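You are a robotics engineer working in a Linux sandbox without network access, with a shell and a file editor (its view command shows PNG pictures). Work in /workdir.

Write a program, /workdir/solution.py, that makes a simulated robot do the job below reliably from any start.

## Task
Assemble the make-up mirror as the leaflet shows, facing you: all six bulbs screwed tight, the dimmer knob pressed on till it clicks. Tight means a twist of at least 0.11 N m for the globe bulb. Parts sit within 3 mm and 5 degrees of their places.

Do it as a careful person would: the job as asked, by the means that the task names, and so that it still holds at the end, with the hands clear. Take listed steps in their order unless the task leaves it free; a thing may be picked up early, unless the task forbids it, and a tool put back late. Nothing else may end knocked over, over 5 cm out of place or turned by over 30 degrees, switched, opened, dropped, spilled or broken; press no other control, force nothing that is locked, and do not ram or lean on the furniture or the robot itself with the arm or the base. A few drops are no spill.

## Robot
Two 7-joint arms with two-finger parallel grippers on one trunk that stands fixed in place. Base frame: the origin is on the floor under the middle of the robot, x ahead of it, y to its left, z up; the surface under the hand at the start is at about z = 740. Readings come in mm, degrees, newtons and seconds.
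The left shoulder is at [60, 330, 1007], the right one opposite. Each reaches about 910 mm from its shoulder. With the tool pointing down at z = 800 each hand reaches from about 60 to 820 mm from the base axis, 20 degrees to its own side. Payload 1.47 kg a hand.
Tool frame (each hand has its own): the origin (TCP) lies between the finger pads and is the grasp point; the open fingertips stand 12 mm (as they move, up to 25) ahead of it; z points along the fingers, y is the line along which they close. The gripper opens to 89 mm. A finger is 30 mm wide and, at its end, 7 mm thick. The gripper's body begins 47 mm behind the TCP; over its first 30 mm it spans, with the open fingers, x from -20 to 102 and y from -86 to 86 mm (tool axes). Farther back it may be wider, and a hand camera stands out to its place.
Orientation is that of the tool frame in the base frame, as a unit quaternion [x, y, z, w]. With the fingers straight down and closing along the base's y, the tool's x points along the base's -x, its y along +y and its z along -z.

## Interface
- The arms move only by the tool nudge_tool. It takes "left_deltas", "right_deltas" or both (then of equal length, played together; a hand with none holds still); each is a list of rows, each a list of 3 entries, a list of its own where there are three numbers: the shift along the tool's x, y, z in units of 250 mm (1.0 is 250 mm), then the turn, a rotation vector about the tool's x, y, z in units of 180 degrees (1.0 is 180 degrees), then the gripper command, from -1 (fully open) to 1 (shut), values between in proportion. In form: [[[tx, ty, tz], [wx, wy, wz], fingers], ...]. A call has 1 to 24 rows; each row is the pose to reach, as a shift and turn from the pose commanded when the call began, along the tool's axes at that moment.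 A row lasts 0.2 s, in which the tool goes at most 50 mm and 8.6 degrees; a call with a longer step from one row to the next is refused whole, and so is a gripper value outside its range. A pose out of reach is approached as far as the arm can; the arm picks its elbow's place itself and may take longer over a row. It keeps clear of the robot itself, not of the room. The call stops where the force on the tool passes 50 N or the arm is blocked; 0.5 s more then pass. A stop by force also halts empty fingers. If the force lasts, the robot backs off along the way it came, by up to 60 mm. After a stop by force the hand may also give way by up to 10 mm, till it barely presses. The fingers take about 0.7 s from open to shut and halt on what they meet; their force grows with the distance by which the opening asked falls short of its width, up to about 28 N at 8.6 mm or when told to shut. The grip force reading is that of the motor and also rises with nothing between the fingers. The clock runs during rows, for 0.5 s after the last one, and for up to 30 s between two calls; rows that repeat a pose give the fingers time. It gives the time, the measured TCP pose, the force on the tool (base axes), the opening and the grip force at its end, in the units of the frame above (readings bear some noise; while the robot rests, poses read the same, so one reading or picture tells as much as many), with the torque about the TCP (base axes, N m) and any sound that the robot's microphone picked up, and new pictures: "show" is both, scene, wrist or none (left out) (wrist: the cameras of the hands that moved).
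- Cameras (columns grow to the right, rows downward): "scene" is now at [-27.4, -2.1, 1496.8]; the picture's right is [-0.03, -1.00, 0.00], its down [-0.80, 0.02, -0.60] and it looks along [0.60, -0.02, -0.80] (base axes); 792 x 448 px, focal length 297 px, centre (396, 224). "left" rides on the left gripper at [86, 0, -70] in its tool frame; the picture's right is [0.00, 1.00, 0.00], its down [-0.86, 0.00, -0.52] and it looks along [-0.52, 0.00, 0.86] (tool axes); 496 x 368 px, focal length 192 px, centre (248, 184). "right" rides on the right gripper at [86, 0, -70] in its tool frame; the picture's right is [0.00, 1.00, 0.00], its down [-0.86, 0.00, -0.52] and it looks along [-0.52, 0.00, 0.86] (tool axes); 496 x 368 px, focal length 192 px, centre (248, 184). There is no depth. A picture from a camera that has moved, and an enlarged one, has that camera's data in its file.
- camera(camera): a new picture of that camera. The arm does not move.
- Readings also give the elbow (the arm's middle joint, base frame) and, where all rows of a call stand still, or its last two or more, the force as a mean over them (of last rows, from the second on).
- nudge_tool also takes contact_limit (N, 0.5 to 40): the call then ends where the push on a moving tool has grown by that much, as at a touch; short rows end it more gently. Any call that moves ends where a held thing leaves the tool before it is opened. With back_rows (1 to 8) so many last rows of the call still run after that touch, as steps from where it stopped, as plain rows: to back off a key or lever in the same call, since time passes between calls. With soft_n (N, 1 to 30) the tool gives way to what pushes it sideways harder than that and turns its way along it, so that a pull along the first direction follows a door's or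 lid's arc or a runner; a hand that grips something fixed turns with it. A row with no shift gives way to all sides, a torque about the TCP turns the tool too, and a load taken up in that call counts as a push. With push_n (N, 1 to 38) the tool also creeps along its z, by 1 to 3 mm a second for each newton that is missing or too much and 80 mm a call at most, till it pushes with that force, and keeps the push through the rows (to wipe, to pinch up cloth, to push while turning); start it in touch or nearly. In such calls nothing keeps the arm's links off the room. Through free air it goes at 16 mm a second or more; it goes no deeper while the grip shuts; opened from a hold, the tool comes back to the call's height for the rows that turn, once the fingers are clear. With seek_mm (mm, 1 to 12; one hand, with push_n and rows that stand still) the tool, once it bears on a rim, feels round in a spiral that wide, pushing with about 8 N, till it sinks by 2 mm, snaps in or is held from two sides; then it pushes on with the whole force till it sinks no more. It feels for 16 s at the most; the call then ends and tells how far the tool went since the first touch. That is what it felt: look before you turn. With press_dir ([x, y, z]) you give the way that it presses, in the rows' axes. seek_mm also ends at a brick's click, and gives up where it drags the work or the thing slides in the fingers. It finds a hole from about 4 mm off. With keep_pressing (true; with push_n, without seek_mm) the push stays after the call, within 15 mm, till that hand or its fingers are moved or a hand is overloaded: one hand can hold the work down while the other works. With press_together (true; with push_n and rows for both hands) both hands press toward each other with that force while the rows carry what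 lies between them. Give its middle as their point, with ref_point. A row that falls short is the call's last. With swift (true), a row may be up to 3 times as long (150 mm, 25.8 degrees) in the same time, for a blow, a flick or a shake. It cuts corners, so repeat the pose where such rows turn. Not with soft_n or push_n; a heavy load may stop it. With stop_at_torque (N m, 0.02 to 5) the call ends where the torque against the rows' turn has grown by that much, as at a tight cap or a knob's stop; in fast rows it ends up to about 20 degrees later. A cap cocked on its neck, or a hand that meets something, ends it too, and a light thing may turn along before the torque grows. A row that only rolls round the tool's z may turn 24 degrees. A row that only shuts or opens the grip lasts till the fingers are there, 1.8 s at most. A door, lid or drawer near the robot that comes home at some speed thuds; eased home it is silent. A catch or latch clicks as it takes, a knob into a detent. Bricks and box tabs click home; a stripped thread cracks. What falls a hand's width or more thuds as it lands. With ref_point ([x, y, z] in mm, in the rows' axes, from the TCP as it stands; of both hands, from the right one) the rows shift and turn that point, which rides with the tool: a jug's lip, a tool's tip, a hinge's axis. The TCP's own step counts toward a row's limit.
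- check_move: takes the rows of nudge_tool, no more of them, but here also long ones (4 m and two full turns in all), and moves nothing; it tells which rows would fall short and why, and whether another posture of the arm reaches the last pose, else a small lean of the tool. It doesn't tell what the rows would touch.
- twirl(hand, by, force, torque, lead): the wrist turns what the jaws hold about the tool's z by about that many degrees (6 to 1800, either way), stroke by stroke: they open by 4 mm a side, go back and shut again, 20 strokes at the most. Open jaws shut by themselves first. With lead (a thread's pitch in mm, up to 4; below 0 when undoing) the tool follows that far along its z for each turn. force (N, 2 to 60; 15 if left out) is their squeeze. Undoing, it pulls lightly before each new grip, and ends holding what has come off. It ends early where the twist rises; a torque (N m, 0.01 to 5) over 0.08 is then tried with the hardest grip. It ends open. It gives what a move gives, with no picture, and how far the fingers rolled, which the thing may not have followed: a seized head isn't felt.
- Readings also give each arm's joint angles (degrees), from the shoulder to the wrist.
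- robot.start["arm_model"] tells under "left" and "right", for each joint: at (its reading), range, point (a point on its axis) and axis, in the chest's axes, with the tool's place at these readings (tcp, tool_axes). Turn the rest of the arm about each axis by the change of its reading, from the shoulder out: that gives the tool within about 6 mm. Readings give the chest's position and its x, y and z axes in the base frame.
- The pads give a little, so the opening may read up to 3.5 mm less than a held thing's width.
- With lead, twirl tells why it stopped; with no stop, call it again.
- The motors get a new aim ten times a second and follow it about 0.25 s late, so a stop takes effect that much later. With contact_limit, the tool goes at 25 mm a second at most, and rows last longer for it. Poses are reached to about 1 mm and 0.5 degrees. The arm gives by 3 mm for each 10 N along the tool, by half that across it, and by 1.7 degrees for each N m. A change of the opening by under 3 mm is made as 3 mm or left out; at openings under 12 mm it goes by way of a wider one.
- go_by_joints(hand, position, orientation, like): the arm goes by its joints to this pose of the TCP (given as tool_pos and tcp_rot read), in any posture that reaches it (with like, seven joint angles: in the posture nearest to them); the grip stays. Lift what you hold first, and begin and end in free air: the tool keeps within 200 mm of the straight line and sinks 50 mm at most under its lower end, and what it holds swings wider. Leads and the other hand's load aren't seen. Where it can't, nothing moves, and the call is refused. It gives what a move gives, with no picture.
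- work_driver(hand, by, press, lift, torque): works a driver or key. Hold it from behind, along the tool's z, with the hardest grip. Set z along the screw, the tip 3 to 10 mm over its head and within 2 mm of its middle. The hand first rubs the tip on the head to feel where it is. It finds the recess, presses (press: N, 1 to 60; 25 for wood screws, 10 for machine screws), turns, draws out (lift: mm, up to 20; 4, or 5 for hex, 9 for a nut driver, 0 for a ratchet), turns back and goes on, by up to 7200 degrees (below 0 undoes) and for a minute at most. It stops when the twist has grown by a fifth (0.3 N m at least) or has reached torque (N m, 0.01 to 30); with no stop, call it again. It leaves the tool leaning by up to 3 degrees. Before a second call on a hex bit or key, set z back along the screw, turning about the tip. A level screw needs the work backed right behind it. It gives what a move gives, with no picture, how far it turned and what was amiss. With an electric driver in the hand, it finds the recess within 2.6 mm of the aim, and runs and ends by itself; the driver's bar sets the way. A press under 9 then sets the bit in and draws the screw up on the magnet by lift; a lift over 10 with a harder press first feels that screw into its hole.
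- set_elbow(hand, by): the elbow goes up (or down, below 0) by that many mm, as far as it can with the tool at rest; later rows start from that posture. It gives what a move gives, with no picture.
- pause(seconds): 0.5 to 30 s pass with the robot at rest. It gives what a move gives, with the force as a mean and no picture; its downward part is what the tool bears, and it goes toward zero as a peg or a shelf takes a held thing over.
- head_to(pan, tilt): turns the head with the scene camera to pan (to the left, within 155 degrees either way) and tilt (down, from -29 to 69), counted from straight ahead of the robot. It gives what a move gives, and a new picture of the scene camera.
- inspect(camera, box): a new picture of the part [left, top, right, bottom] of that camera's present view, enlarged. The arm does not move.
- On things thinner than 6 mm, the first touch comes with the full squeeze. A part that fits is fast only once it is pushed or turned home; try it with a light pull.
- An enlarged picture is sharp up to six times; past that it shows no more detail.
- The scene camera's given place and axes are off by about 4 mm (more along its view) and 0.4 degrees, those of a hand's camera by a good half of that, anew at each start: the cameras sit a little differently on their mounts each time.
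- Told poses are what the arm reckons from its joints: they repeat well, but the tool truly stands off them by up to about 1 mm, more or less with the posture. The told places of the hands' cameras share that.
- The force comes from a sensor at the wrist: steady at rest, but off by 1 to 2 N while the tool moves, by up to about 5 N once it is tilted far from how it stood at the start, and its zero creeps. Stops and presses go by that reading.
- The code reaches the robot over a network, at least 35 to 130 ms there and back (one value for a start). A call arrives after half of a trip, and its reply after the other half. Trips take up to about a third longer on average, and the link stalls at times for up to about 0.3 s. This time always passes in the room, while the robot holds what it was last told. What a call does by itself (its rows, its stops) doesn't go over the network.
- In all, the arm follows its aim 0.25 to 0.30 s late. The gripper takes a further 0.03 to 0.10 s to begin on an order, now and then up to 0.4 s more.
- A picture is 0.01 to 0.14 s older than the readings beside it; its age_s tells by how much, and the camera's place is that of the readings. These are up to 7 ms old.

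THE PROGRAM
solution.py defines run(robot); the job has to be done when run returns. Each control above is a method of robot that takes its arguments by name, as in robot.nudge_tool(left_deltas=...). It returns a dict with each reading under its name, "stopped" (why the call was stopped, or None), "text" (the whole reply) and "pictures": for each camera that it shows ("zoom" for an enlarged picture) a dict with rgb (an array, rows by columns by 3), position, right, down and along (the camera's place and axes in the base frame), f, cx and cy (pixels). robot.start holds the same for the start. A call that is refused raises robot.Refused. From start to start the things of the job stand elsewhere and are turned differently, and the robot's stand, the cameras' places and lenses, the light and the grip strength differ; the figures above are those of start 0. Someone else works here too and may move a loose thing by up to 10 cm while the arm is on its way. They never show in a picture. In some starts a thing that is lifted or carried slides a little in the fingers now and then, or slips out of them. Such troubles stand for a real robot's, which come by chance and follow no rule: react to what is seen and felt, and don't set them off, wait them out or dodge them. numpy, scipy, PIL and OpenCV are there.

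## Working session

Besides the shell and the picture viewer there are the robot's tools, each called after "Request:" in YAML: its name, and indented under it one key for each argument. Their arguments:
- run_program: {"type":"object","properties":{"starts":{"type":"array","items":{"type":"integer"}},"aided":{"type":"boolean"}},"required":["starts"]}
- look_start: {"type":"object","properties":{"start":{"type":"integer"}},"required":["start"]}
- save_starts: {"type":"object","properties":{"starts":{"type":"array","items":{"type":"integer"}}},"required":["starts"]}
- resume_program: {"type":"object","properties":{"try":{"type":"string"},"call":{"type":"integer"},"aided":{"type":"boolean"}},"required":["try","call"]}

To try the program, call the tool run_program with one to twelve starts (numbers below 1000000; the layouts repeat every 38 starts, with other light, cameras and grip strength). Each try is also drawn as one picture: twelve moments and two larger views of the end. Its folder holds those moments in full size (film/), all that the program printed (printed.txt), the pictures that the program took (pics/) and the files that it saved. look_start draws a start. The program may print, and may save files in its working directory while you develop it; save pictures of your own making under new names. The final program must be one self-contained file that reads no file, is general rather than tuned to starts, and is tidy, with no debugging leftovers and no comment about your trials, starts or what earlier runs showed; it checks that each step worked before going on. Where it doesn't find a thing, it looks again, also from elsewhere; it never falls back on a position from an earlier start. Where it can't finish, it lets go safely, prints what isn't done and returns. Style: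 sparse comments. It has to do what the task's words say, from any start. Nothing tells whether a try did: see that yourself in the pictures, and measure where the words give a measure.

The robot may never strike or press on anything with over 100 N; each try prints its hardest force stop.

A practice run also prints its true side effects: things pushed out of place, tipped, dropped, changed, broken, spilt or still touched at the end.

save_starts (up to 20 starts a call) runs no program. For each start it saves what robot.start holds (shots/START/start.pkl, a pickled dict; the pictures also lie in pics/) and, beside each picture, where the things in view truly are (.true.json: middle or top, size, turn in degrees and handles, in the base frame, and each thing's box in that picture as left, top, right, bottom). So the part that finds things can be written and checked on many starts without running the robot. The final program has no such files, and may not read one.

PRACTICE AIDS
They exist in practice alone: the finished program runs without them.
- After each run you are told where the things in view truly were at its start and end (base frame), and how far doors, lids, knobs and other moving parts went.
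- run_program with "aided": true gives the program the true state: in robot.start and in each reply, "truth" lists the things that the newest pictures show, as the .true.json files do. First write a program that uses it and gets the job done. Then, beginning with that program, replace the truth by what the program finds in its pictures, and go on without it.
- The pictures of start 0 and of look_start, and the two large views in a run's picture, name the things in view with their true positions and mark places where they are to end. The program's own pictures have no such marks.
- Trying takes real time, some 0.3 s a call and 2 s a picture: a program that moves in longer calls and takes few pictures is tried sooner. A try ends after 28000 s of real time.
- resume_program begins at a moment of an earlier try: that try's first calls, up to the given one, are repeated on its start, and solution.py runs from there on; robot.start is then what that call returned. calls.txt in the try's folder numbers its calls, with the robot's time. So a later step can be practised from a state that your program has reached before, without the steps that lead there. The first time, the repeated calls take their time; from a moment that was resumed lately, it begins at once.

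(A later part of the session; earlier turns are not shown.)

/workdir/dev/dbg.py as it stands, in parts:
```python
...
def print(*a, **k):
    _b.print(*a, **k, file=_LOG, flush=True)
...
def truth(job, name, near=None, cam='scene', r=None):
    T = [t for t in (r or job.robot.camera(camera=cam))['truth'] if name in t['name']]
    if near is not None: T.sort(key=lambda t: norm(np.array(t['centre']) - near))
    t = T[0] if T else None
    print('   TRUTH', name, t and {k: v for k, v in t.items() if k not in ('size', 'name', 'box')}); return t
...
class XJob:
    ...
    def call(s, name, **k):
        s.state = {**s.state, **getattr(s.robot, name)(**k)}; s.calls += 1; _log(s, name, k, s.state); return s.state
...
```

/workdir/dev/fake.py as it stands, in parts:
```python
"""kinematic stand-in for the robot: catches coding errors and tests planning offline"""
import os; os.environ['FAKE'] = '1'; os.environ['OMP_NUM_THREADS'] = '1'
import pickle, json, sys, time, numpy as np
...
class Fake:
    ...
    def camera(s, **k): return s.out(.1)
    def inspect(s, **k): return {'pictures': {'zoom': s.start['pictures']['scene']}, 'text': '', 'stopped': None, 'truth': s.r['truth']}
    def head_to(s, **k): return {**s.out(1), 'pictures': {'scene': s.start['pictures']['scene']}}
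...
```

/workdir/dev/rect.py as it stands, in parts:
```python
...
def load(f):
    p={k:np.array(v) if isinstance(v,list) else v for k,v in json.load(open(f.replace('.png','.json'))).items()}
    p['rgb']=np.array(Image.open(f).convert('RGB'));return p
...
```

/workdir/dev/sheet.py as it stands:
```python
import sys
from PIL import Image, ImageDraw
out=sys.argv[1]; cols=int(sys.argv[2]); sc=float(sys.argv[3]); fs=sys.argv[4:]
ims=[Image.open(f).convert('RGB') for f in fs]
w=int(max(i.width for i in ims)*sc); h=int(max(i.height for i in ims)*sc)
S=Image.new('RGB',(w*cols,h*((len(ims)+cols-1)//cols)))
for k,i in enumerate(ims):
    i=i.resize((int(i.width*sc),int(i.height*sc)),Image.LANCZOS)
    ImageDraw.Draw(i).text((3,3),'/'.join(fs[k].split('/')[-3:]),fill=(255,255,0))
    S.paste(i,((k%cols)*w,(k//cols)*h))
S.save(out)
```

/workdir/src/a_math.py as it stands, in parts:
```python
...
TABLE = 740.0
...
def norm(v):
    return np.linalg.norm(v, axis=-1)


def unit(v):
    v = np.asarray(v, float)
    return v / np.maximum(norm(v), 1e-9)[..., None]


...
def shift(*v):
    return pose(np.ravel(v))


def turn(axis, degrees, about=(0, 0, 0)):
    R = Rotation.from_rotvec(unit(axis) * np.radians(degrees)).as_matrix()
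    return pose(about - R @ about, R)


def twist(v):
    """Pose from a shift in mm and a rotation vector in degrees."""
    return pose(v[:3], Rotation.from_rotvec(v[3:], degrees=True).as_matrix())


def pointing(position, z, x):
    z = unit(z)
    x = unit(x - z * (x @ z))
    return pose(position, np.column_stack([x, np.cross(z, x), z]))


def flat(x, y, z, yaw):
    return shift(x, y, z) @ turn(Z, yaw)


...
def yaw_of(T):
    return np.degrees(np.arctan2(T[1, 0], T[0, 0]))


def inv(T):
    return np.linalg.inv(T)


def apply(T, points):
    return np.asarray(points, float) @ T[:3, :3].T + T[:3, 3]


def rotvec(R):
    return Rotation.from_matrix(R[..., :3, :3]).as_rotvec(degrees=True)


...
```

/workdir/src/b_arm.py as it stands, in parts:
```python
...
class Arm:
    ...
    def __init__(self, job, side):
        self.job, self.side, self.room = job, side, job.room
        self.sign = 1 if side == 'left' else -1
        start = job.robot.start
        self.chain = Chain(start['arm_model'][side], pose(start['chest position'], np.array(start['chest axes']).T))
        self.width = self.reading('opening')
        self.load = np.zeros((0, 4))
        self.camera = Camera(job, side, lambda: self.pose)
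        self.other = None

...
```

Request:
run_program:
  starts: [1,6,11,14]
  aided: true

```text
start 1: the program ran to its end; ended at 61 s after 44 calls; force stops 0; side effects: none; picture: runs/010_start1/film.png
truly, at the start (base frame, mm): mirror foot middle [663.0, -140.0, 767.0], turned -100.0 degrees; mirror frame middle [418.0, -119.0, 789.0], turned 6.0 degrees; ring dish middle [587.0, 183.0, 761.0], turned -92.0 degrees; dimmer knob middle [463.0, -446.0, 757.0], turned -100.0 degrees; globe bulb middle [481.0, 162.0, 764.0], turned 23.0 degrees; globe bulb middle [596.0, 86.0, 769.0], turned 93.0 degrees; globe bulb middle [665.0, 191.0, 764.0], turned -71.0 degrees; globe bulb middle [413.0, -366.0, 761.0], turned 119.0 degrees; globe bulb middle [492.0, -366.0, 767.0], turned 146.0 degrees; globe bulb middle [622.0, -347.0, 764.0], turned 70.0 degrees; grey bulb board middle [556.0, 155.0, 750.0], turned -92.0 degrees; frame rest middle [418.0, -123.0, 756.0], turned -84.0 degrees; black bulb board middle [531.0, -401.0, 750.0], turned -95.0 degrees
truly, at the end (base frame, mm): mirror foot middle [663.0, -140.0, 767.0], turned -100.0 degrees; mirror frame middle [418.0, -119.0, 789.0], turned 6.0 degrees; ring dish middle [587.0, 183.0, 761.0], turned -92.0 degrees; dimmer knob middle [463.0, -446.0, 757.0], turned -100.0 degrees; globe bulb middle [481.0, 162.0, 764.0], turned 23.0 degrees; globe bulb middle [596.0, 86.0, 769.0], turned 93.0 degrees; globe bulb middle [665.0, 191.0, 764.0], turned -71.0 degrees; globe bulb middle [413.0, -366.0, 761.0], turned 119.0 degrees; globe bulb middle [492.0, -366.0, 767.0], turned 146.0 degrees; globe bulb middle [622.0, -347.0, 764.0], turned 70.0 degrees; black bulb board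 middle [531.0, -401.0, 750.0], turned -95.0 degrees; frame rest middle [418.0, -123.0, 756.0], turned -84.0 degrees

start 6: the program ran to its end; ended at 58 s after 43 calls; force stops 0; side effects: none; picture: runs/010_start6/film.png
truly, at the start (base frame, mm): mirror foot middle [575.0, 88.0, 767.0], turned 145.0 degrees; mirror frame middle [339.0, 95.0, 789.0], turned -3.0 degrees; ring dish middle [382.0, 394.0, 761.0], turned 175.0 degrees; dimmer knob middle [439.0, -187.0, 757.0], turned 27.0 degrees; globe bulb middle [531.0, 313.0, 768.0], turned 58.0 degrees; globe bulb middle [414.0, 299.0, 764.0], turned -169.0 degrees; globe bulb middle [513.0, 360.0, 764.0], turned -76.0 degrees; globe bulb middle [510.0, -264.0, 764.0], turned -56.0 degrees; globe bulb middle [418.0, -221.0, 764.0], turned 60.0 degrees; globe bulb middle [524.0, -183.0, 764.0], turned -5.0 degrees; grey bulb board middle [455.0, 355.0, 750.0], turned -90.0 degrees; bulb mirror leaflet middle [710.0, 449.0, 873.0], turned -88.0 degrees; black bulb board middle [445.0, -188.0, 750.0], turned -93.0 degrees; frame rest middle [338.0, 91.0, 756.0], turned -93.0 degrees
truly, at the end (base frame, mm): mirror foot middle [575.0, 88.0, 767.0], turned 145.0 degrees; mirror frame middle [339.0, 95.0, 789.0], turned -3.0 degrees; ring dish middle [382.0, 394.0, 761.0], turned 175.0 degrees; dimmer knob middle [439.0, -187.0, 757.0], turned 27.0 degrees; globe bulb middle [531.0, 313.0, 768.0], turned 58.0 degrees; globe bulb middle [414.0, 299.0, 764.0], turned -169.0 degrees; globe bulb middle [513.0, 360.0, 764.0], turned -76.0 degrees; globe bulb middle [510.0, -264.0, 764.0], turned -56.0 degrees; globe bulb middle [418.0, -221.0, 764.0], turned 60.0 degrees; globe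 bulb middle [524.0, -183.0, 764.0], turned -5.0 degrees; grey bulb board middle [455.0, 355.0, 750.0], turned -90.0 degrees; black bulb board middle [445.0, -188.0, 750.0], turned -93.0 degrees; pyjama shorts middle [606.0, -416.0, 774.0], its own corners (two of the hem, then the upper outer ends) [[616.0, -371.0, 741.0], [487.0, -380.0, 741.0], [488.0, -484.0, 745.0], [636.0, -510.0, 742.0]], the middle of its top edge [530.0, -437.0, 741.0], 18% lying open; frame rest middle [338.0, 91.0, 756.0], turned -93.0 degrees

start 11: the program ran to its end; ended at 55 s after 39 calls; force stops 0; side effects: none; picture: runs/010_start11/film.png
truly, at the start (base frame, mm): mirror foot middle [778.0, -124.0, 767.0], turned 3.0 degrees; mirror frame middle [553.0, -131.0, 789.0], turned 1.0 degrees; ring dish middle [673.0, 203.0, 761.0], turned -161.0 degrees; dimmer knob middle [663.0, -442.0, 757.0], turned 86.0 degrees; globe bulb middle [604.0, 89.0, 765.0], turned 50.0 degrees; globe bulb middle [686.0, 92.0, 767.0], turned -42.0 degrees; globe bulb middle [586.0, 181.0, 764.0], turned 45.0 degrees; globe bulb middle [751.0, -458.0, 764.0], turned 33.0 degrees; globe bulb middle [610.0, -422.0, 764.0], turned 22.0 degrees; globe bulb middle [667.0, -250.0, 756.0], turned -46.0 degrees; right wardrobe door middle [643.0, 992.0, 1129.0], slid to 0.0 (shut 0.0, open 735.0)
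truly, at the end (base frame, mm): mirror foot middle [778.0, -124.0, 767.0], turned 3.0 degrees; mirror frame middle [553.0, -131.0, 789.0], turned 1.0 degrees; ring dish middle [673.0, 203.0, 761.0], turned -161.0 degrees; dimmer knob middle [663.0, -442.0, 757.0], turned 86.0 degrees; globe bulb middle [604.0, 89.0, 765.0], turned 50.0 degrees; globe bulb middle [686.0, 92.0, 767.0], turned -42.0 degrees; globe bulb middle [586.0, 181.0, 764.0], turned 45.0 degrees; globe bulb middle [751.0, -458.0, 764.0], turned 33.0 degrees; globe bulb middle [610.0, -422.0, 764.0], turned 22.0 degrees; globe bulb middle [667.0, -250.0, 756.0], turned -46.0 degrees
truly, parts that move: right wardrobe door slides from 0 (shut) to 735 (open) mm: 0 at the start, 0 to 0 on the way, 0 at the end

start 14: the program ran to its end; ended at 62 s after 43 calls; force stops 0; side effects: none; picture: runs/010_start14/film.png
truly, at the start (base frame, mm): mirror foot middle [692.0, -83.0, 767.0], turned -169.0 degrees; mirror frame middle [437.0, -79.0, 789.0], turned 1.0 degrees; ring dish middle [637.0, 256.0, 761.0], turned 91.0 degrees; dimmer knob middle [588.0, -393.0, 757.0], turned -60.0 degrees; globe bulb middle [383.0, 87.0, 756.0], turned 81.0 degrees; globe bulb middle [489.0, 253.0, 764.0], turned 58.0 degrees; globe bulb middle [661.0, 155.0, 764.0], turned -72.0 degrees; globe bulb middle [453.0, -303.0, 769.0], turned -78.0 degrees; globe bulb middle [430.0, -429.0, 766.0], turned -42.0 degrees; globe bulb middle [636.0, -295.0, 767.0], turned -27.0 degrees; grey bulb board middle [555.0, 205.0, 750.0], turned -90.0 degrees; frame rest middle [437.0, -83.0, 756.0], turned -89.0 degrees; black bulb board middle [555.0, -335.0, 750.0], turned -90.0 degrees
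truly, at the end (base frame, mm): mirror foot middle [692.0, -83.0, 767.0], turned -169.0 degrees; mirror frame middle [437.0, -79.0, 789.0], turned 1.0 degrees; ring dish middle [637.0, 256.0, 761.0], turned 91.0 degrees; dimmer knob middle [588.0, -393.0, 757.0], turned -60.0 degrees; globe bulb middle [383.0, 87.0, 756.0], turned 81.0 degrees; globe bulb middle [489.0, 253.0, 764.0], turned 58.0 degrees; globe bulb middle [661.0, 155.0, 764.0], turned -72.0 degrees; globe bulb middle [453.0, -303.0, 769.0], turned -78.0 degrees; globe bulb middle [430.0, -429.0, 766.0], turned -42.0 degrees; globe bulb middle [636.0, -295.0, 767.0], turned -27.0 degrees; black bulb board middle [555.0, -335.0, 750.0], turned -90.0 degrees
```

```bash
cd /workdir; for d in runs/010*; do echo $d; tail -1 $d/log.txt | cut -c1-100; grep -E 'TROUB|stopped|refus' $d/log.txt | cut -c1-250; done; python3 dev/sheet.py v/a.png 6 0.5 $(ls runs/010_start{6,14}/pics/*zoom.png | python3 -c "
import sys
from PIL import Image
print(' '.join(f for f in sys.stdin.read().split() if Image.open(f).width<600))")
```

```text
runs/010_start1
#44 t=60.7 go_by R  p=[316.3 -365.9 1102.8] F=[0.1 -0.1 -0.1] T=[0.01 0.01 -0.01] op=88.8 gf=0.0 q=[
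runs/010_start11
#39 t=55.0 go_by R  p=[315.6 -366.2 1102.6] F=[0.2 0.0 -0.1] T=[0.00 0.03 0.00] op=88.7 gf=0.1 q=[-8
runs/010_start14
#43 t=62.2 go_by R  p=[315.6 -365.6 1101.6] F=[0.0 0.1 -0.1] T=[-0.02 0.02 0.02] op=88.8 gf=0.0 q=[-
runs/010_start6
#43 t=58.0 go_by R  p=[316.3 -366.2 1103.0] F=[0.6 0.1 -0.1] T=[-0.01 0.07 -0.01] op=88.8 gf=0.0 q=[
```

View /workdir/v/a.png

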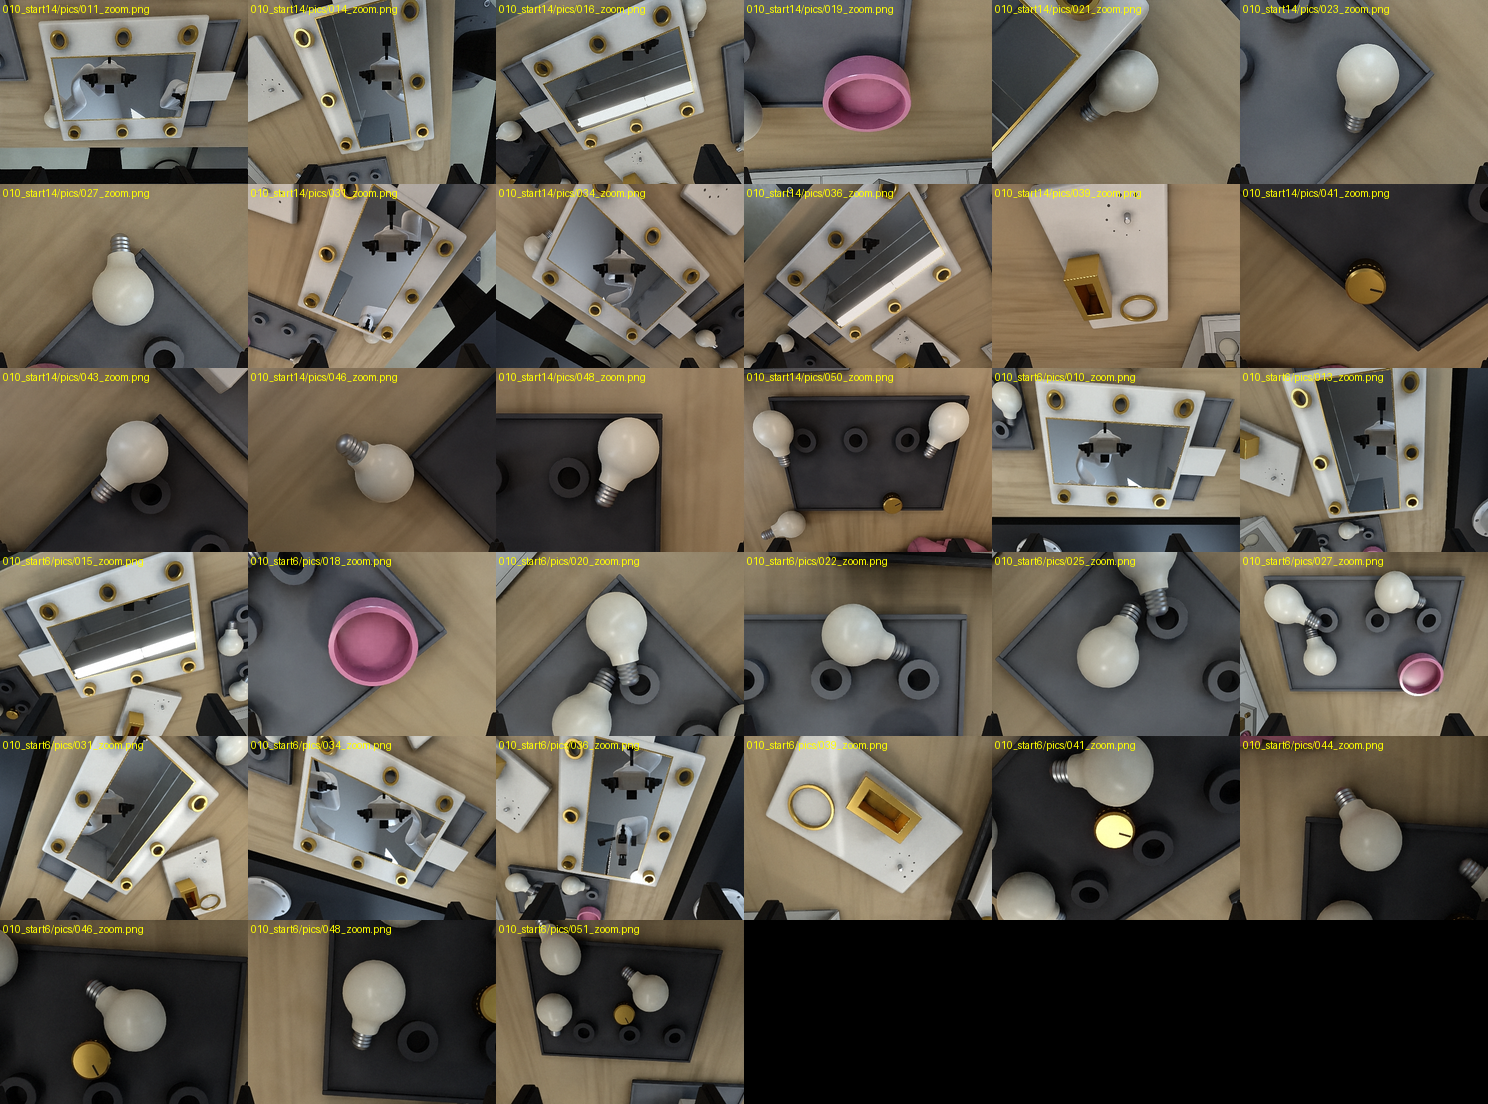

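```bash
cd /workdir
python3 - <<'E'
from PIL import Image
fs=[('runs/010_start14/pics/027_zoom.png',(170,80,330,300)),('runs/010_start14/pics/048_zoom.png',(170,80,330,300)),('runs/010_start6/pics/048_zoom.png',(170,100,330,320)),('runs/010_start14/pics/046_zoom.png',(160,80,320,300))]
S=Image.new('RGB',(160*2*4+20,440))
for k,(f,b) in enumerate(fs): S.paste(Image.open(f).crop(b).resize((320,440),Image.BICUBIC),(k*325,0))
S.save('v/a.png')
E
ls runs/007_start17/pics/*zoom.png; python3 dev/sheet.py v/b.png 3 1 $(ls runs/007_start17/pics/*zoom.png | tail -3)
```

```text
runs/007_start17/pics/030_zoom.png
runs/007_start17/pics/045_zoom.png
runs/007_start17/pics/051_zoom.png
runs/007_start17/pics/131_zoom.png
```

View /workdir/v/a.png

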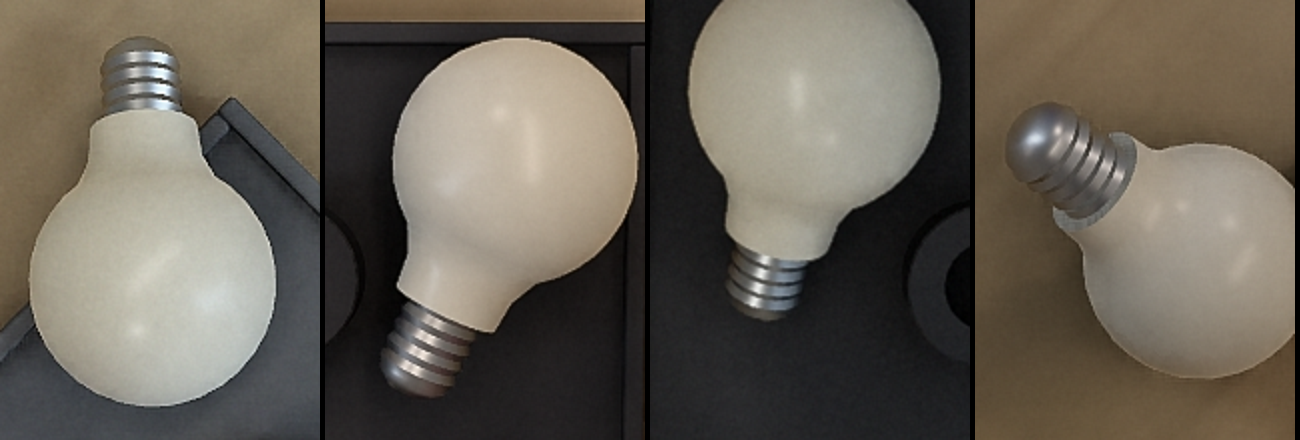

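View /workdir/v/b.png

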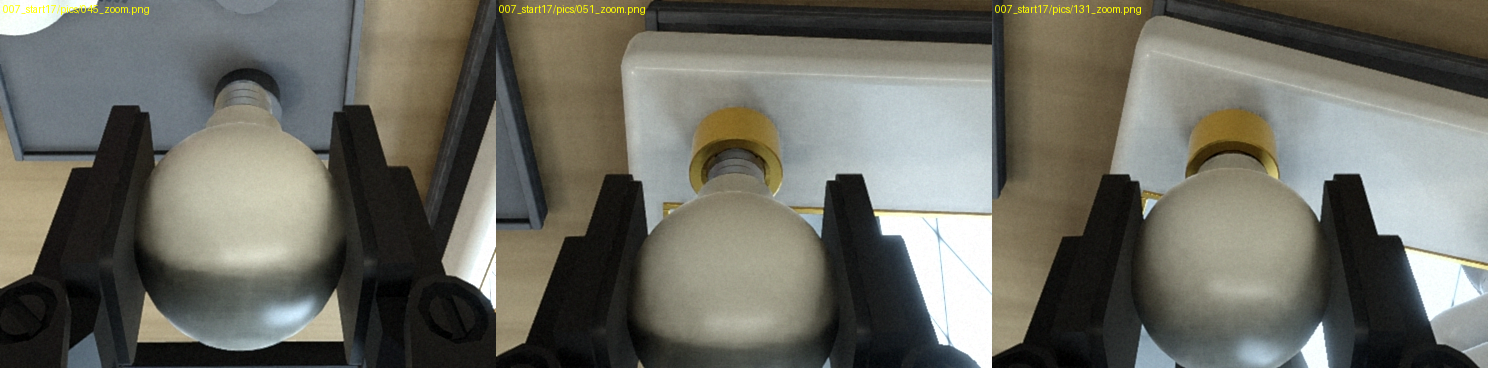

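```bash
cd /workdir && cat > src/c_picture.py <<'E'


# ---------------------------------------------------------------- pictures

# Weights on a picture's layers (light, red over blue, magenta over green) that tell a thing from its ground.
ANY, GOLD, PINK, PALE, DARK = (0, 0, 0), (0, .6, -.5), (0, 0, 1), (1, -.5, 0), (-.5, -1, 0)


def camera_pose(shot):
    return pose(shot['position'], np.array([shot['right'], shot['down'], shot['along']]).T)


class Picture:
    def __init__(self, shot, camera):
        self.camera, self.told = camera, camera_pose(shot)
        self.f, self.middle = shot['f'], np.array([shot['cx'], shot['cy']]) - .5
        r, g, b = np.log(cv2.GaussianBlur(shot['rgb'].astype('f4'), (0, 0), .8) + 12).transpose(2, 0, 1)
        self.layers = np.dstack([(r + g + b) / 3, r - b, r + b - 2 * g])

    @property
    def pose(self):
        return self.told @ twist(self.camera.mount)

    def project(self, points, view=None):
        v = apply(inv(self.pose) if view is None else view, points)
        return self.middle + self.f * v[..., :2] / np.maximum(v[..., 2:], 1)

    def shows(self, pixels, border=3):
        return ((pixels > border) & (pixels < np.array(self.layers.shape[1::-1]) - 1 - border)).all(-1)

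    def at(self, pixels):
        grid = np.ascontiguousarray(pixels, 'f4').reshape(len(pixels), -1, 2)
        values = cv2.remap(self.layers, grid, None, cv2.INTER_LINEAR, borderMode=cv2.BORDER_REPLICATE)
        return values.reshape(*pixels.shape[:-1], 3)

    def scale(self, point):
        """Pixels to the mm at this point."""
        return self.f / max(apply(inv(self.pose), point)[2], 20)

    def on_plane(self, pixel, point, normal=Z):
        T = self.pose
        ray = T[:3, :3] @ np.r_[(pixel - self.middle) / self.f, 1]
        return T[:3, 3] + ray * ((point - T[:3, 3]) @ normal) / (ray @ normal)

    def from_above(self, centre, reach, cell):
        """The points of a level grid, what the picture shows there, and which of them it shows."""
        s = np.arange(-reach, reach + 1, cell)
        points = np.asarray(centre) + np.dstack([*np.meshgrid(s, s, indexing='ij'), np.zeros((len(s), len(s)))])
        pixels = self.project(points)
        return points, self.at(pixels), self.shows(pixels)

    def trace(self, edges, T):
        """Where a thing's edges fall: those in view, their pixels and their outward normals."""
        view = inv(self.pose) @ T
        u, along, out = (self.project(edges[:, :3] + .1 * d, view) for d in (0, edges[:, 3:6], edges[:, 6:9]))
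        normals = unit((along - u)[:, ::-1] * [1, -1])
        normals *= np.sign(((out - u) * normals).sum(1))[:, None]
        ok = self.shows(u)
        return edges[ok], u[ok], normals[ok]

    def eye(self, T):
        return apply(inv(T), self.pose[:3, 3])


class Camera:
    """A camera, with the correction found for how it sits on its mount."""

    def __init__(self, job, name, carrier):
        self.job, self.name, self.carrier = job, name, carrier
        self.lens = job.state['pictures'][name]
        self.size = np.array(self.lens['rgb'].shape[1::-1])
        self.offset = inv(carrier()) @ camera_pose(self.lens)
        self.mount = np.zeros(6)

    def pixels(self, points):
        v = apply(inv(self.carrier() @ self.offset), points)
        return [self.lens['cx'], self.lens['cy']] + self.lens['f'] * v[..., :2] / np.maximum(v[..., 2:], 20)

    def zoom(self, middle, half):
        middle = np.clip(middle, half, self.size - half)
        box = [int(round(b)) for b in np.r_[middle - half, middle + half]]
        return self.job.call('inspect', camera=self.name, box=box)['pictures']['zoom']

    def look(self, points, margin):
        """A picture enlarged to show these points and so many mm round them."""
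        u = self.pixels(np.reshape(points, (-1, 1, 3)) + margin * np.vstack([np.eye(3), -np.eye(3)])).reshape(-1, 2)
        u = np.clip(u, 0, self.size)
        part = np.clip((np.ptp(u, axis=0) / self.size).max(), 1 / 6, 1)
        return Picture(self.zoom((u.min(0) + u.max(0)) / 2, self.size * part / 2), self)

    def overview(self, points):
        """One sharp picture of these points, put together from four enlarged ones."""
        u = np.clip(self.pixels(points), 0, self.size)
        low, span = u.min(0), np.ptp(u, axis=0)
        half = self.size * min((span / self.size).max() / 4 + .005, .5)
        shots = [self.zoom(low + span * corner, half) for corner in ([.25, .25], [.75, .25], [.25, .75], [.75, .75])]
        f = shots[0]['f']
        k = f / self.lens['f']
        middle = ([self.lens['cx'], self.lens['cy']] - low) * k
        canvas = np.zeros((*(span[::-1] * k).astype(int), 3), np.uint8)
        for shot in shots:
            s = f / shot['f']
            place = np.c_[s * np.eye(2), middle - .5 - s * (np.array([shot['cx'], shot['cy']]) - .5)]
            cv2.warpAffine(np.ascontiguousarray(shot['rgb'], np.uint8), place, canvas.shape[1::-1], canvas,
                           borderMode=cv2.BORDER_TRANSPARENT)
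        return Picture({**shots[0], 'rgb': canvas, 'cx': middle[0], 'cy': middle[1]}, self)


# Edges are rows of: point, direction along the edge, direction out of the thing, layer weights.

def edge_rows(points, along, out, kind):
    points = np.asarray(points, float)
    return np.hstack([points, *(np.broadcast_to(v, points.shape) for v in (along, out, kind))])


def spokes(n):
    a = np.arange(n) * 2 * np.pi / n
    return np.c_[np.cos(a), np.sin(a), np.zeros(n)]


def line(a, b, out, kind, n=6):
    a, b = np.array(a, float), np.array(b, float)
    return edge_rows(a + (b - a) * np.linspace(.1, .9, n)[:, None], unit(b - a), out, kind)


def ring(centre, radius, kind, n=24, sense=1):
    out = spokes(n)
    return edge_rows(centre + radius * out, np.cross(Z, out), sense * out, kind)


def oblong(centre, half, kind, n=6, sense=1):
    return np.vstack([line(centre + (out + side) * (*half, 0), centre + (out - side) * (*half, 0), sense * out, kind, n)
                      for out, side in ((X, Y), (-X, Y), (Y, X), (-Y, X))])


def drum(eye, centre, radius, height, kind, n=24):
    """The outline of an upright cylinder whose top has this centre."""
    top, foot = ring(centre, radius, kind, n), ring(centre - height * Z, radius, kind, n)
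    facing = ((eye - top[:, :3]) * top[:, 6:9]).sum(1) > 0
    rows = [top[~facing], foot[facing]]
    off = (eye - centre) * [1, 1, 0]
    if norm(off) > 3 * radius and norm(off) * height > .3 * radius * abs(eye[2] - centre[2]):
        cos = radius / norm(off)
        for s in (1, -1):
            out = unit(off) * cos + s * np.cross(Z, unit(off)) * np.sqrt(1 - cos ** 2)
            rows.append(line(centre + radius * out, centre + radius * out - height * Z, out, kind, 3))
    return np.vstack(rows)


def block(eye, centre, half, kind, n=6, rounding=0):
    """The outline of a box."""
    centre, half, rows = np.array(centre, float), np.array(half, float), []
    for a, b, c in ((X, Y, Z), (Y, Z, X), (Z, X, Y)):
        for u, v in ((a, b), (a, -b), (-a, b), (-a, -b)):
            middle = centre + (u + v) * (half - rounding)
            if ((eye - middle) @ u > 0) != ((eye - middle) @ v > 0):
                out = unit(np.cross(c, eye - middle))
                out *= np.sign(out @ (u + v))
                middle += rounding * out
                rows.append(line(middle - c * half, middle + c * half, out, kind, max(2, int(n * (c @ half) / half.max()))))
    return np.vstack(rows)


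def ball(eye, radius, kind, n=32):
    view = pointing((0, 0, 0), eye, np.cross(eye, (.3, .5, .1)))
    sink = radius ** 2 / norm(eye)
    out = apply(view, spokes(n))
    return edge_rows(sink * unit(eye) + np.sqrt(radius ** 2 - sink ** 2) * out, np.cross(unit(eye), out), out, kind)


def contrast(difference, kinds):
    """How much a step in the layers, from outside to inside, looks like each edge."""
    kinds = kinds.reshape(len(kinds), *[1] * (difference.ndim - 2), 3).astype('f4')
    return np.where(kinds.any(-1), (difference * kinds).sum(-1), norm(difference * np.float32([1, .7, .5])))


def match(picture, outline, poses, reach, cell=2):
    """The best of these poses, each tried shifted in its own plane: (score from 0 to 1, pose)."""
    best = (-1, poses[0])
    k = picture.scale(poses[0][:3, 3])
    s = np.arange(-(reach // cell), reach // cell + 1) * cell * k
    shifts = np.dstack(np.meshgrid(s, s)).reshape(-1, 2).astype('f4')
    for T in poses:
        every = outline(picture.eye(T))
        edges, u, normals = picture.trace(every, T)
        if len(edges) < max(6, .4 * len(every)):
            continue
        inner, outer = (picture.at((u + d * normals).astype('f4')[:, None] + shifts) for d in np.array([-1, 1]) * max(1.5, .8 * cell * k))
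        scores = np.tanh(contrast(inner - outer, edges[:, 9:]) / .3).sum(0) / max(len(edges), .75 * len(every))
        if scores.max() > best[0]:
            best = (scores.max(), T, shifts[scores.argmax()])
    if len(best) == 2:
        return best
    score, T, moved = best
    return score, pose(picture.on_plane(picture.project(T[:3, 3]) + moved, T[:3, 3]), T[:3, :3])


def fit(pictures, outline, T, spread, slack=3., mount=None):
    """Refines a pose till the outline lies on the pictures' edges: (share of it that does, pose).

    spread holds the pose's doubt along and about its own axes; mount, if given, that of the camera's mount."""
    camera, share = pictures[0].camera, 0
    doubt = np.r_[spread, np.zeros(6) if mount is None else mount]
    free, values, first = np.flatnonzero(doubt), np.zeros(12), camera.mount
    for narrowing in (1, .8, .6, .4, .25, .15, 0, 0):
        now, rows, hits = T @ twist(values[:6]), [np.c_[np.diag(1 / doubt[free]), -values[free] / doubt[free]]], []
        for picture in pictures:
            edges, u, normals = picture.trace(outline(picture.eye(now)), now)
            if len(edges) < 6:
                continue
            k = picture.scale(now[:3, 3])
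            close = max(1.2, .35 * k)
            window = max(2 * close, slack * narrowing * k)
            s = np.arange(-window - 1.5, window + 1.6, .5)
            strips = sum(picture.at(u[:, None] + normals[:, None] * s[:, None] + d * normals[:, None, ::-1] * [1, -1])
                         for d in (-1.5, 0, 1.5)) / 3
            strength, s = contrast(strips[:, :-4] - strips[:, 4:], edges[:, 9:]), s[2:-2]
            i, n = (np.tanh(strength / .6) * np.exp(-.5 * (s / window) ** 2))[:, 1:-1].argmax(1) + 1, np.arange(len(u))
            a, b, c = strength[n, i - 1], strength[n, i], strength[n, i + 1]
            miss = s[i] + .25 * np.clip((a - c) / np.minimum(a - 2 * b + c, -1e-6), -2, 2)
            weight = np.clip(b / .15 - .3, 0, 1) / (1 + (2.5 * miss / window) ** 2) / close
            hits.append((np.abs(miss) < close) & (b > .06))
            slopes = []
            for step in np.eye(12)[free] * .05:
                view = inv(picture.told @ twist(camera.mount + step[6:])) @ T @ twist(values[:6] + step[:6])
                slopes.append(((picture.project(edges[:, :3], view) - u) * normals).sum(1) / .05)
            rows.append(np.column_stack(slopes + [miss]) * weight[:, None])
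        if not hits:
            break
        rows = np.vstack(rows)
        values[free] += np.linalg.lstsq(rows[:, :-1], rows[:, -1], rcond=None)[0]
        camera.mount, share = first + values[6:], np.concatenate(hits).mean()
    return share, T @ twist(values[:6])


def blobs(picture, kind, radius, centre, reach, count):
    """Places on a level plane where the picture stands out from its surroundings."""
    cell = max(2, radius / 10)
    points, layers, seen = picture.from_above(centre, reach + 2 * radius, cell)
    value = layers @ np.float32(kind)
    value = cv2.GaussianBlur(value, (0, 0), .55 * radius / cell) - cv2.GaussianBlur(value, (0, 0), 1.3 * radius / cell)
    size = int(radius / cell) | 1
    peaks = (value >= cv2.dilate(value, np.ones((size, size)))) & seen & (norm(points - centre) < reach) & (value > .02)
    return points[peaks][np.argsort(-value[peaks])][:count]
E
cat > src/d_parts.py <<'E'


# ---------------------------------------------------------------- the parts

BOARD_TOP, HOLDER_TOP = TABLE + 8, TABLE + 21

# The frame's origin is the middle of its plate: x across, y up, z out of its face.
SOCKETS = np.array([(x, y, 25.) for y in (90, 0, -90) for x in (-74, 74)])
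TONGUE_END = np.array([0, -182., 0])
# The foot's origin is under its middle: x to its right, y to its back.
SLOT, RING, SHAFT = np.array([0, 29, 54.]), np.array([-60.3, -20.6, 25]), np.array([66, -22, 20.])
# A board's origin is the middle of its floor; y points to the side with the holders.
HOLDERS = np.array([(x, 30, 13.) for x in (-75, -15, 45)])
# A bulb's origin is the centre of its globe; z points to its base.
GLOBE, BULB_TIP = 20., 40.


def socket_outline(eye, n=16):
    return drum(eye, np.zeros(3), 11.5, 16, GOLD, n)


def frame_outline(eye, n=16):
    return np.vstack([socket_outline(eye - s, n) + np.r_[s, np.zeros(9)] for s in SOCKETS])


def foot_outline(eye):
    return np.vstack([block(eye, SLOT - 17 * Z, (33, 17, 17), GOLD, 8), drum(eye, RING, 24.5, 5, GOLD, 24),
                      block(eye, (0, 0, 10), (100, 57.5, 10), PALE, 12, 3)])


def knob_outline(eye):
    return drum(eye, np.zeros(3), 13, 17, GOLD, 32)


def dish_outline(eye):
    return drum(eye, np.zeros(3), 28, 18, PINK, 32)


def board_outline(eye):
    return block(eye, (0, 0, -2.5), (110, 75, 5.5), DARK, 14)


def leaflet_outline(eye):
    return np.vstack([line((0, -210, 0), (0, 210, 0), -X, PALE, 24)] +
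                     [line((0, 210 * s, 0), (15, 210 * s, 60), s * Y, PALE, 5) for s in (1, -1)])


def globe_outline(eye):
    return ball(eye, GLOBE, PALE)


def bulb_outline(eye):
    side = unit(np.cross(Z, eye))
    near = np.cross(side, Z)
    tail = [line(r0 * out + h0 * Z, r1 * out + h1 * Z, out, kind, 5) for out in (side, -side)
            for r0, h0, r1, h1, kind in ((11, 18, 9.6, 26, PALE), (6.9, 26.5, 6.9, 35, ANY))]
    collar = ring(26 * Z, 9.6, PALE, 20)
    collar[:, 6:9] = Z
    dome = ball(eye - 33 * Z, 7, ANY, 20) + np.r_[33 * Z, np.zeros(9)]
    tail = np.vstack(tail + [collar[collar[:, :3] @ near > 2], dome[dome[:, 2] > 35]])
    ray = unit(tail[:, :3] - eye)
    hidden = (norm(np.cross(ray, eye)) < GLOBE + .5) & ((tail[:, :3] * ray).sum(1) > 0)
    hidden |= (tail[:, 2] > 26.2) & (norm((tail[:, :3] - ray * ((tail[:, 2] - 26) / ray[:, 2])[:, None])[:, :2]) < 9.8) & (eye[2] < 26)
    globe = ball(eye, GLOBE, PALE, 40)
    covered = (np.abs(globe[:, :3] @ side) < 12) & (globe[:, 2] > 0) & (norm(eye[:2]) > .3 * abs(eye[2]))
    return np.vstack([globe[~covered], tail[~hidden]])
E
cat > dev/vt.py <<'E'
"""offline vision test helpers"""
import os; os.environ['FAKE']='1'; os.environ['OMP_NUM_THREADS']='1'
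import glob, json, re, time, pickle
from PIL import Image
for f in sorted(glob.glob('/workdir/src/*.py')): exec(compile(open(f).read(), f, 'exec'))
np.set_printoptions(precision=2, suppress=True, linewidth=200)
class Cam:
    def __init__(s): s.mount = np.zeros(6)
def shot(f):
    p = json.load(open(f.replace('.png', '.json'))); p['rgb'] = np.array(Image.open(f).convert('RGB')); return p
def pic(f, cam=None):
    s = shot(f); p = Picture(s, cam or Cam()); p.rgb = s['rgb']; p.name = f; return p
def zooms(d): return sorted(glob.glob(d + '/pics/*_zoom.png'))
def draw(p, items, sc=2, crop=None):
    im = cv2.resize(p.rgb, None, fx=sc, fy=sc, interpolation=cv2.INTER_CUBIC); U = []
    for outline, T in items:
        e, u, n = p.trace(outline(p.eye(T)), T); U.append(u)
        for a, b in zip(u, n):
            q = ((a + .5) * sc - .5); cv2.circle(im, tuple((q * 8).astype(int)), 8, (0, 255, 255), -1, cv2.LINE_AA, 3)
    if crop and len(np.vstack(U)):
        U = np.vstack(U) * sc; c = (U.min(0) + U.max(0)) / 2; im = cv2.getRectSubPix(im, (crop, crop), tuple(map(float, c)))
    return im
def sheet(ims, cols, out='/workdir/v/a.png'):
    h = max(i.shape[0] for i in ims); w = max(i.shape[1] for i in ims); S = np.zeros((h * ((len(ims) + cols - 1) // cols), w * cols, 3), 'u1')
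    for k, i in enumerate(ims): S[k // cols * h:k // cols * h + i.shape[0], k % cols * w:k % cols * w + i.shape[1]] = i
    Image.fromarray(S).save(out)
def label(im, t): im = np.ascontiguousarray(im); cv2.putText(im, t, (3, 14), 0, .45, (255, 255, 0), 1, cv2.LINE_AA); return im
def survey(d):
    """scene overview, calibration pictures and close-ups of an e9 run"""
    Z_ = zooms(d); T = json.load(open(d + '/truth.json')); names = [l.split(None, 2)[2].strip() for l in open(d + '/log.txt') if l.startswith('PIC')]
    st = int(d.split('start')[-1]); cams = {'left': Cam(), 'right': Cam()}; out = dict(truth=T, cal={'left': [], 'right': []}, close=[], cams=cams, scene=[f for f in Z_[:4]])
    c = [t for t in T if t['name'] == 'mirror frame'][0]; k = 4
    nl = sum(1 for n in names if 'foot' not in n and json.loads(n[n.index('['):])[1] > c['centre'][1])
    for h, ns in (('left', names[:nl]), ('right', names[nl:])):
        out['cal'][h] = [pic(f, cams[h]) for f in Z_[k:k + 3]]; k += 3
        for n in ns:
            cc = json.loads(n[n.index('['):]); out['close'].append(([t for t in T if t['centre'] == cc][0], pic(Z_[k], cams[h]))); k += 1
    out['F'] = flat(*c['centre'][:2], 781, c['yaw']) @ shift(0, 31, 0); return out
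E
cat > dev/t1.py <<'E'
exec(open('/workdir/dev/vt.py').read())
ims=[]
for d in sorted(glob.glob('/workdir/runs/010*')):
    S=survey(d);print(d)
    for h in('left','right'):
        P=S['cal'][h];t=time.time()
        sc,T=match(P[0],frame_outline,[S['F']@turn(Z,a) for a in(-2,0,2)],12)
        sh,T=fit(P,frame_outline,T,(8,8,.7,.1,.1,2),6,mount=(2.5,2.5,3,.25,.25,.25))
        sh,T=fit(P,frame_outline,T,(8,8,.7,.1,.1,2),2,mount=(2.5,2.5,3,.25,.25,.25)) if 0 else (sh,T)
        print(h,round(sc,2),round(sh,2),P[0].camera.mount,T[:3,3]-S['F'][:3,3],round(yaw_of(T)-yaw_of(S['F']),2),round(time.time()-t,2))
        for p in P:
            s1,T1=fit([p],frame_outline,T,(8,8,8,2,2,2),2);print('     ',round(s1,2),T1[:3,3]-T[:3,3],rotvec(inv(T)@T1))
    ims.append(draw(P[1],[(frame_outline,T)],1.5))
sheet(ims,2)
E
python3 dev/t1.py
```

```text
/workdir/runs/010_start1
left 0.8 0.45 [ 1.61 -0.08 -1.    0.14 -0.   -0.02] [-0.09 -0.8  -0.04] 0.13 0.21
      0.52 [ 0.03  0.06 -0.31] [-0.45  0.14  0.12]
      0.53 [1.25 0.03 0.64] [-0.53  0.04  0.19]
      0.52 [ 0.33 -0.12 -0.51] [-0.12 -0.45  0.08]
right 0.83 0.5 [-1.06  0.6  -2.15 -0.07 -0.08 -0.02] [ 0.12 -0.41 -0.13] 0.28 0.21
      0.57 [-0.05 -0.18 -0.5 ] [ 0.09 -0.31  0.07]
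      0.52 [-0.53 -0.57 -0.23] [-0.11 -0.27 -0.19]
      0.54 [-0.36  0.27  0.  ] [-0.01 -0.45 -0.09]
/workdir/runs/010_start11
left 0.54 0.36 [-2.02  0.23  4.13  0.01  0.03  0.06] [0.69 1.37 0.18] 0.14 0.21
      0.57 [-1.11 -1.27  3.33] [-0.08  0.26  0.18]
      0.48 [ 1.36 -1.37  0.51] [ 0.83 -0.13 -0.17]
      0.49 [ 0.96 -0.14  0.3 ] [-1.08  0.2   0.08]
right 0.63 0.46 [ 0.64 -0.24 -0.63  0.    0.01 -0.  ] [-0.02 -0.41 -0.02] -0.05 0.21
      0.48 [-0.01  0.13 -0.04] [-0.52  0.45  0.15]
      0.46 [0.22 0.14 1.25] [0.07 0.43 0.06]
      0.45 [-0.06 -0.54 -1.12] [-0.22 -0.44  0.04]
/workdir/runs/010_start14
left 0.69 0.52 [-0.07  0.83 -2.68 -0.07 -0.    0.01] [ 0.7  -0.49 -0.15] 0.61 0.24
      0.57 [-0.37  0.16 -1.48] [-0.21  0.31  0.19]
      0.59 [ 0.34 -0.53  0.61] [-0.13  0.23  0.22]
      0.56 [ 0.07 -0.11 -0.48] [ 0.16 -0.58  0.25]
right 0.81 0.37 [-0.74 -1.49 -1.5  -0.07 -0.09 -0.04] [-0.54  0.78 -0.01] 0.17 0.22
      0.55 [ 0.01 -0.08 -0.27] [-0.11 -0.05  0.17]
      0.37 [ 0.63 -0.22  1.02] [ 0.88 -1.84 -0.16]
      0.52 [ 1.39 -1.46  1.17] [-0.13 -0.01  0.01]
/workdir/runs/010_start6
left 0.77 0.46 [-1.46  1.47 -1.28  0.14  0.13  0.1 ] [-0.87 -0.98 -0.12] -0.09 0.24
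      0.44 [0.13 0.4  0.27] [ 0.66  0.21 -0.08]
      0.57 [-0.06  0.08 -0.38] [ 0.51 -1.51 -0.16]
      0.43 [ 0.17  0.05 -0.33] [-1.16 -0.37 -0.07]
right 0.78 0.47 [0.18 0.6  0.53 0.19 0.12 0.07] [-1.  -0.5  0. ] 0.05 0.24
      0.55 [ 0.4  -0.85 -1.02] [-0.09 -1.    0.49]
      0.48 [ 0.27 -0.04  1.22] [-0.13 -0.56 -0.07]
      0.48 [0.25 0.32 0.21] [ 0.45 -0.03 -0.15]
```

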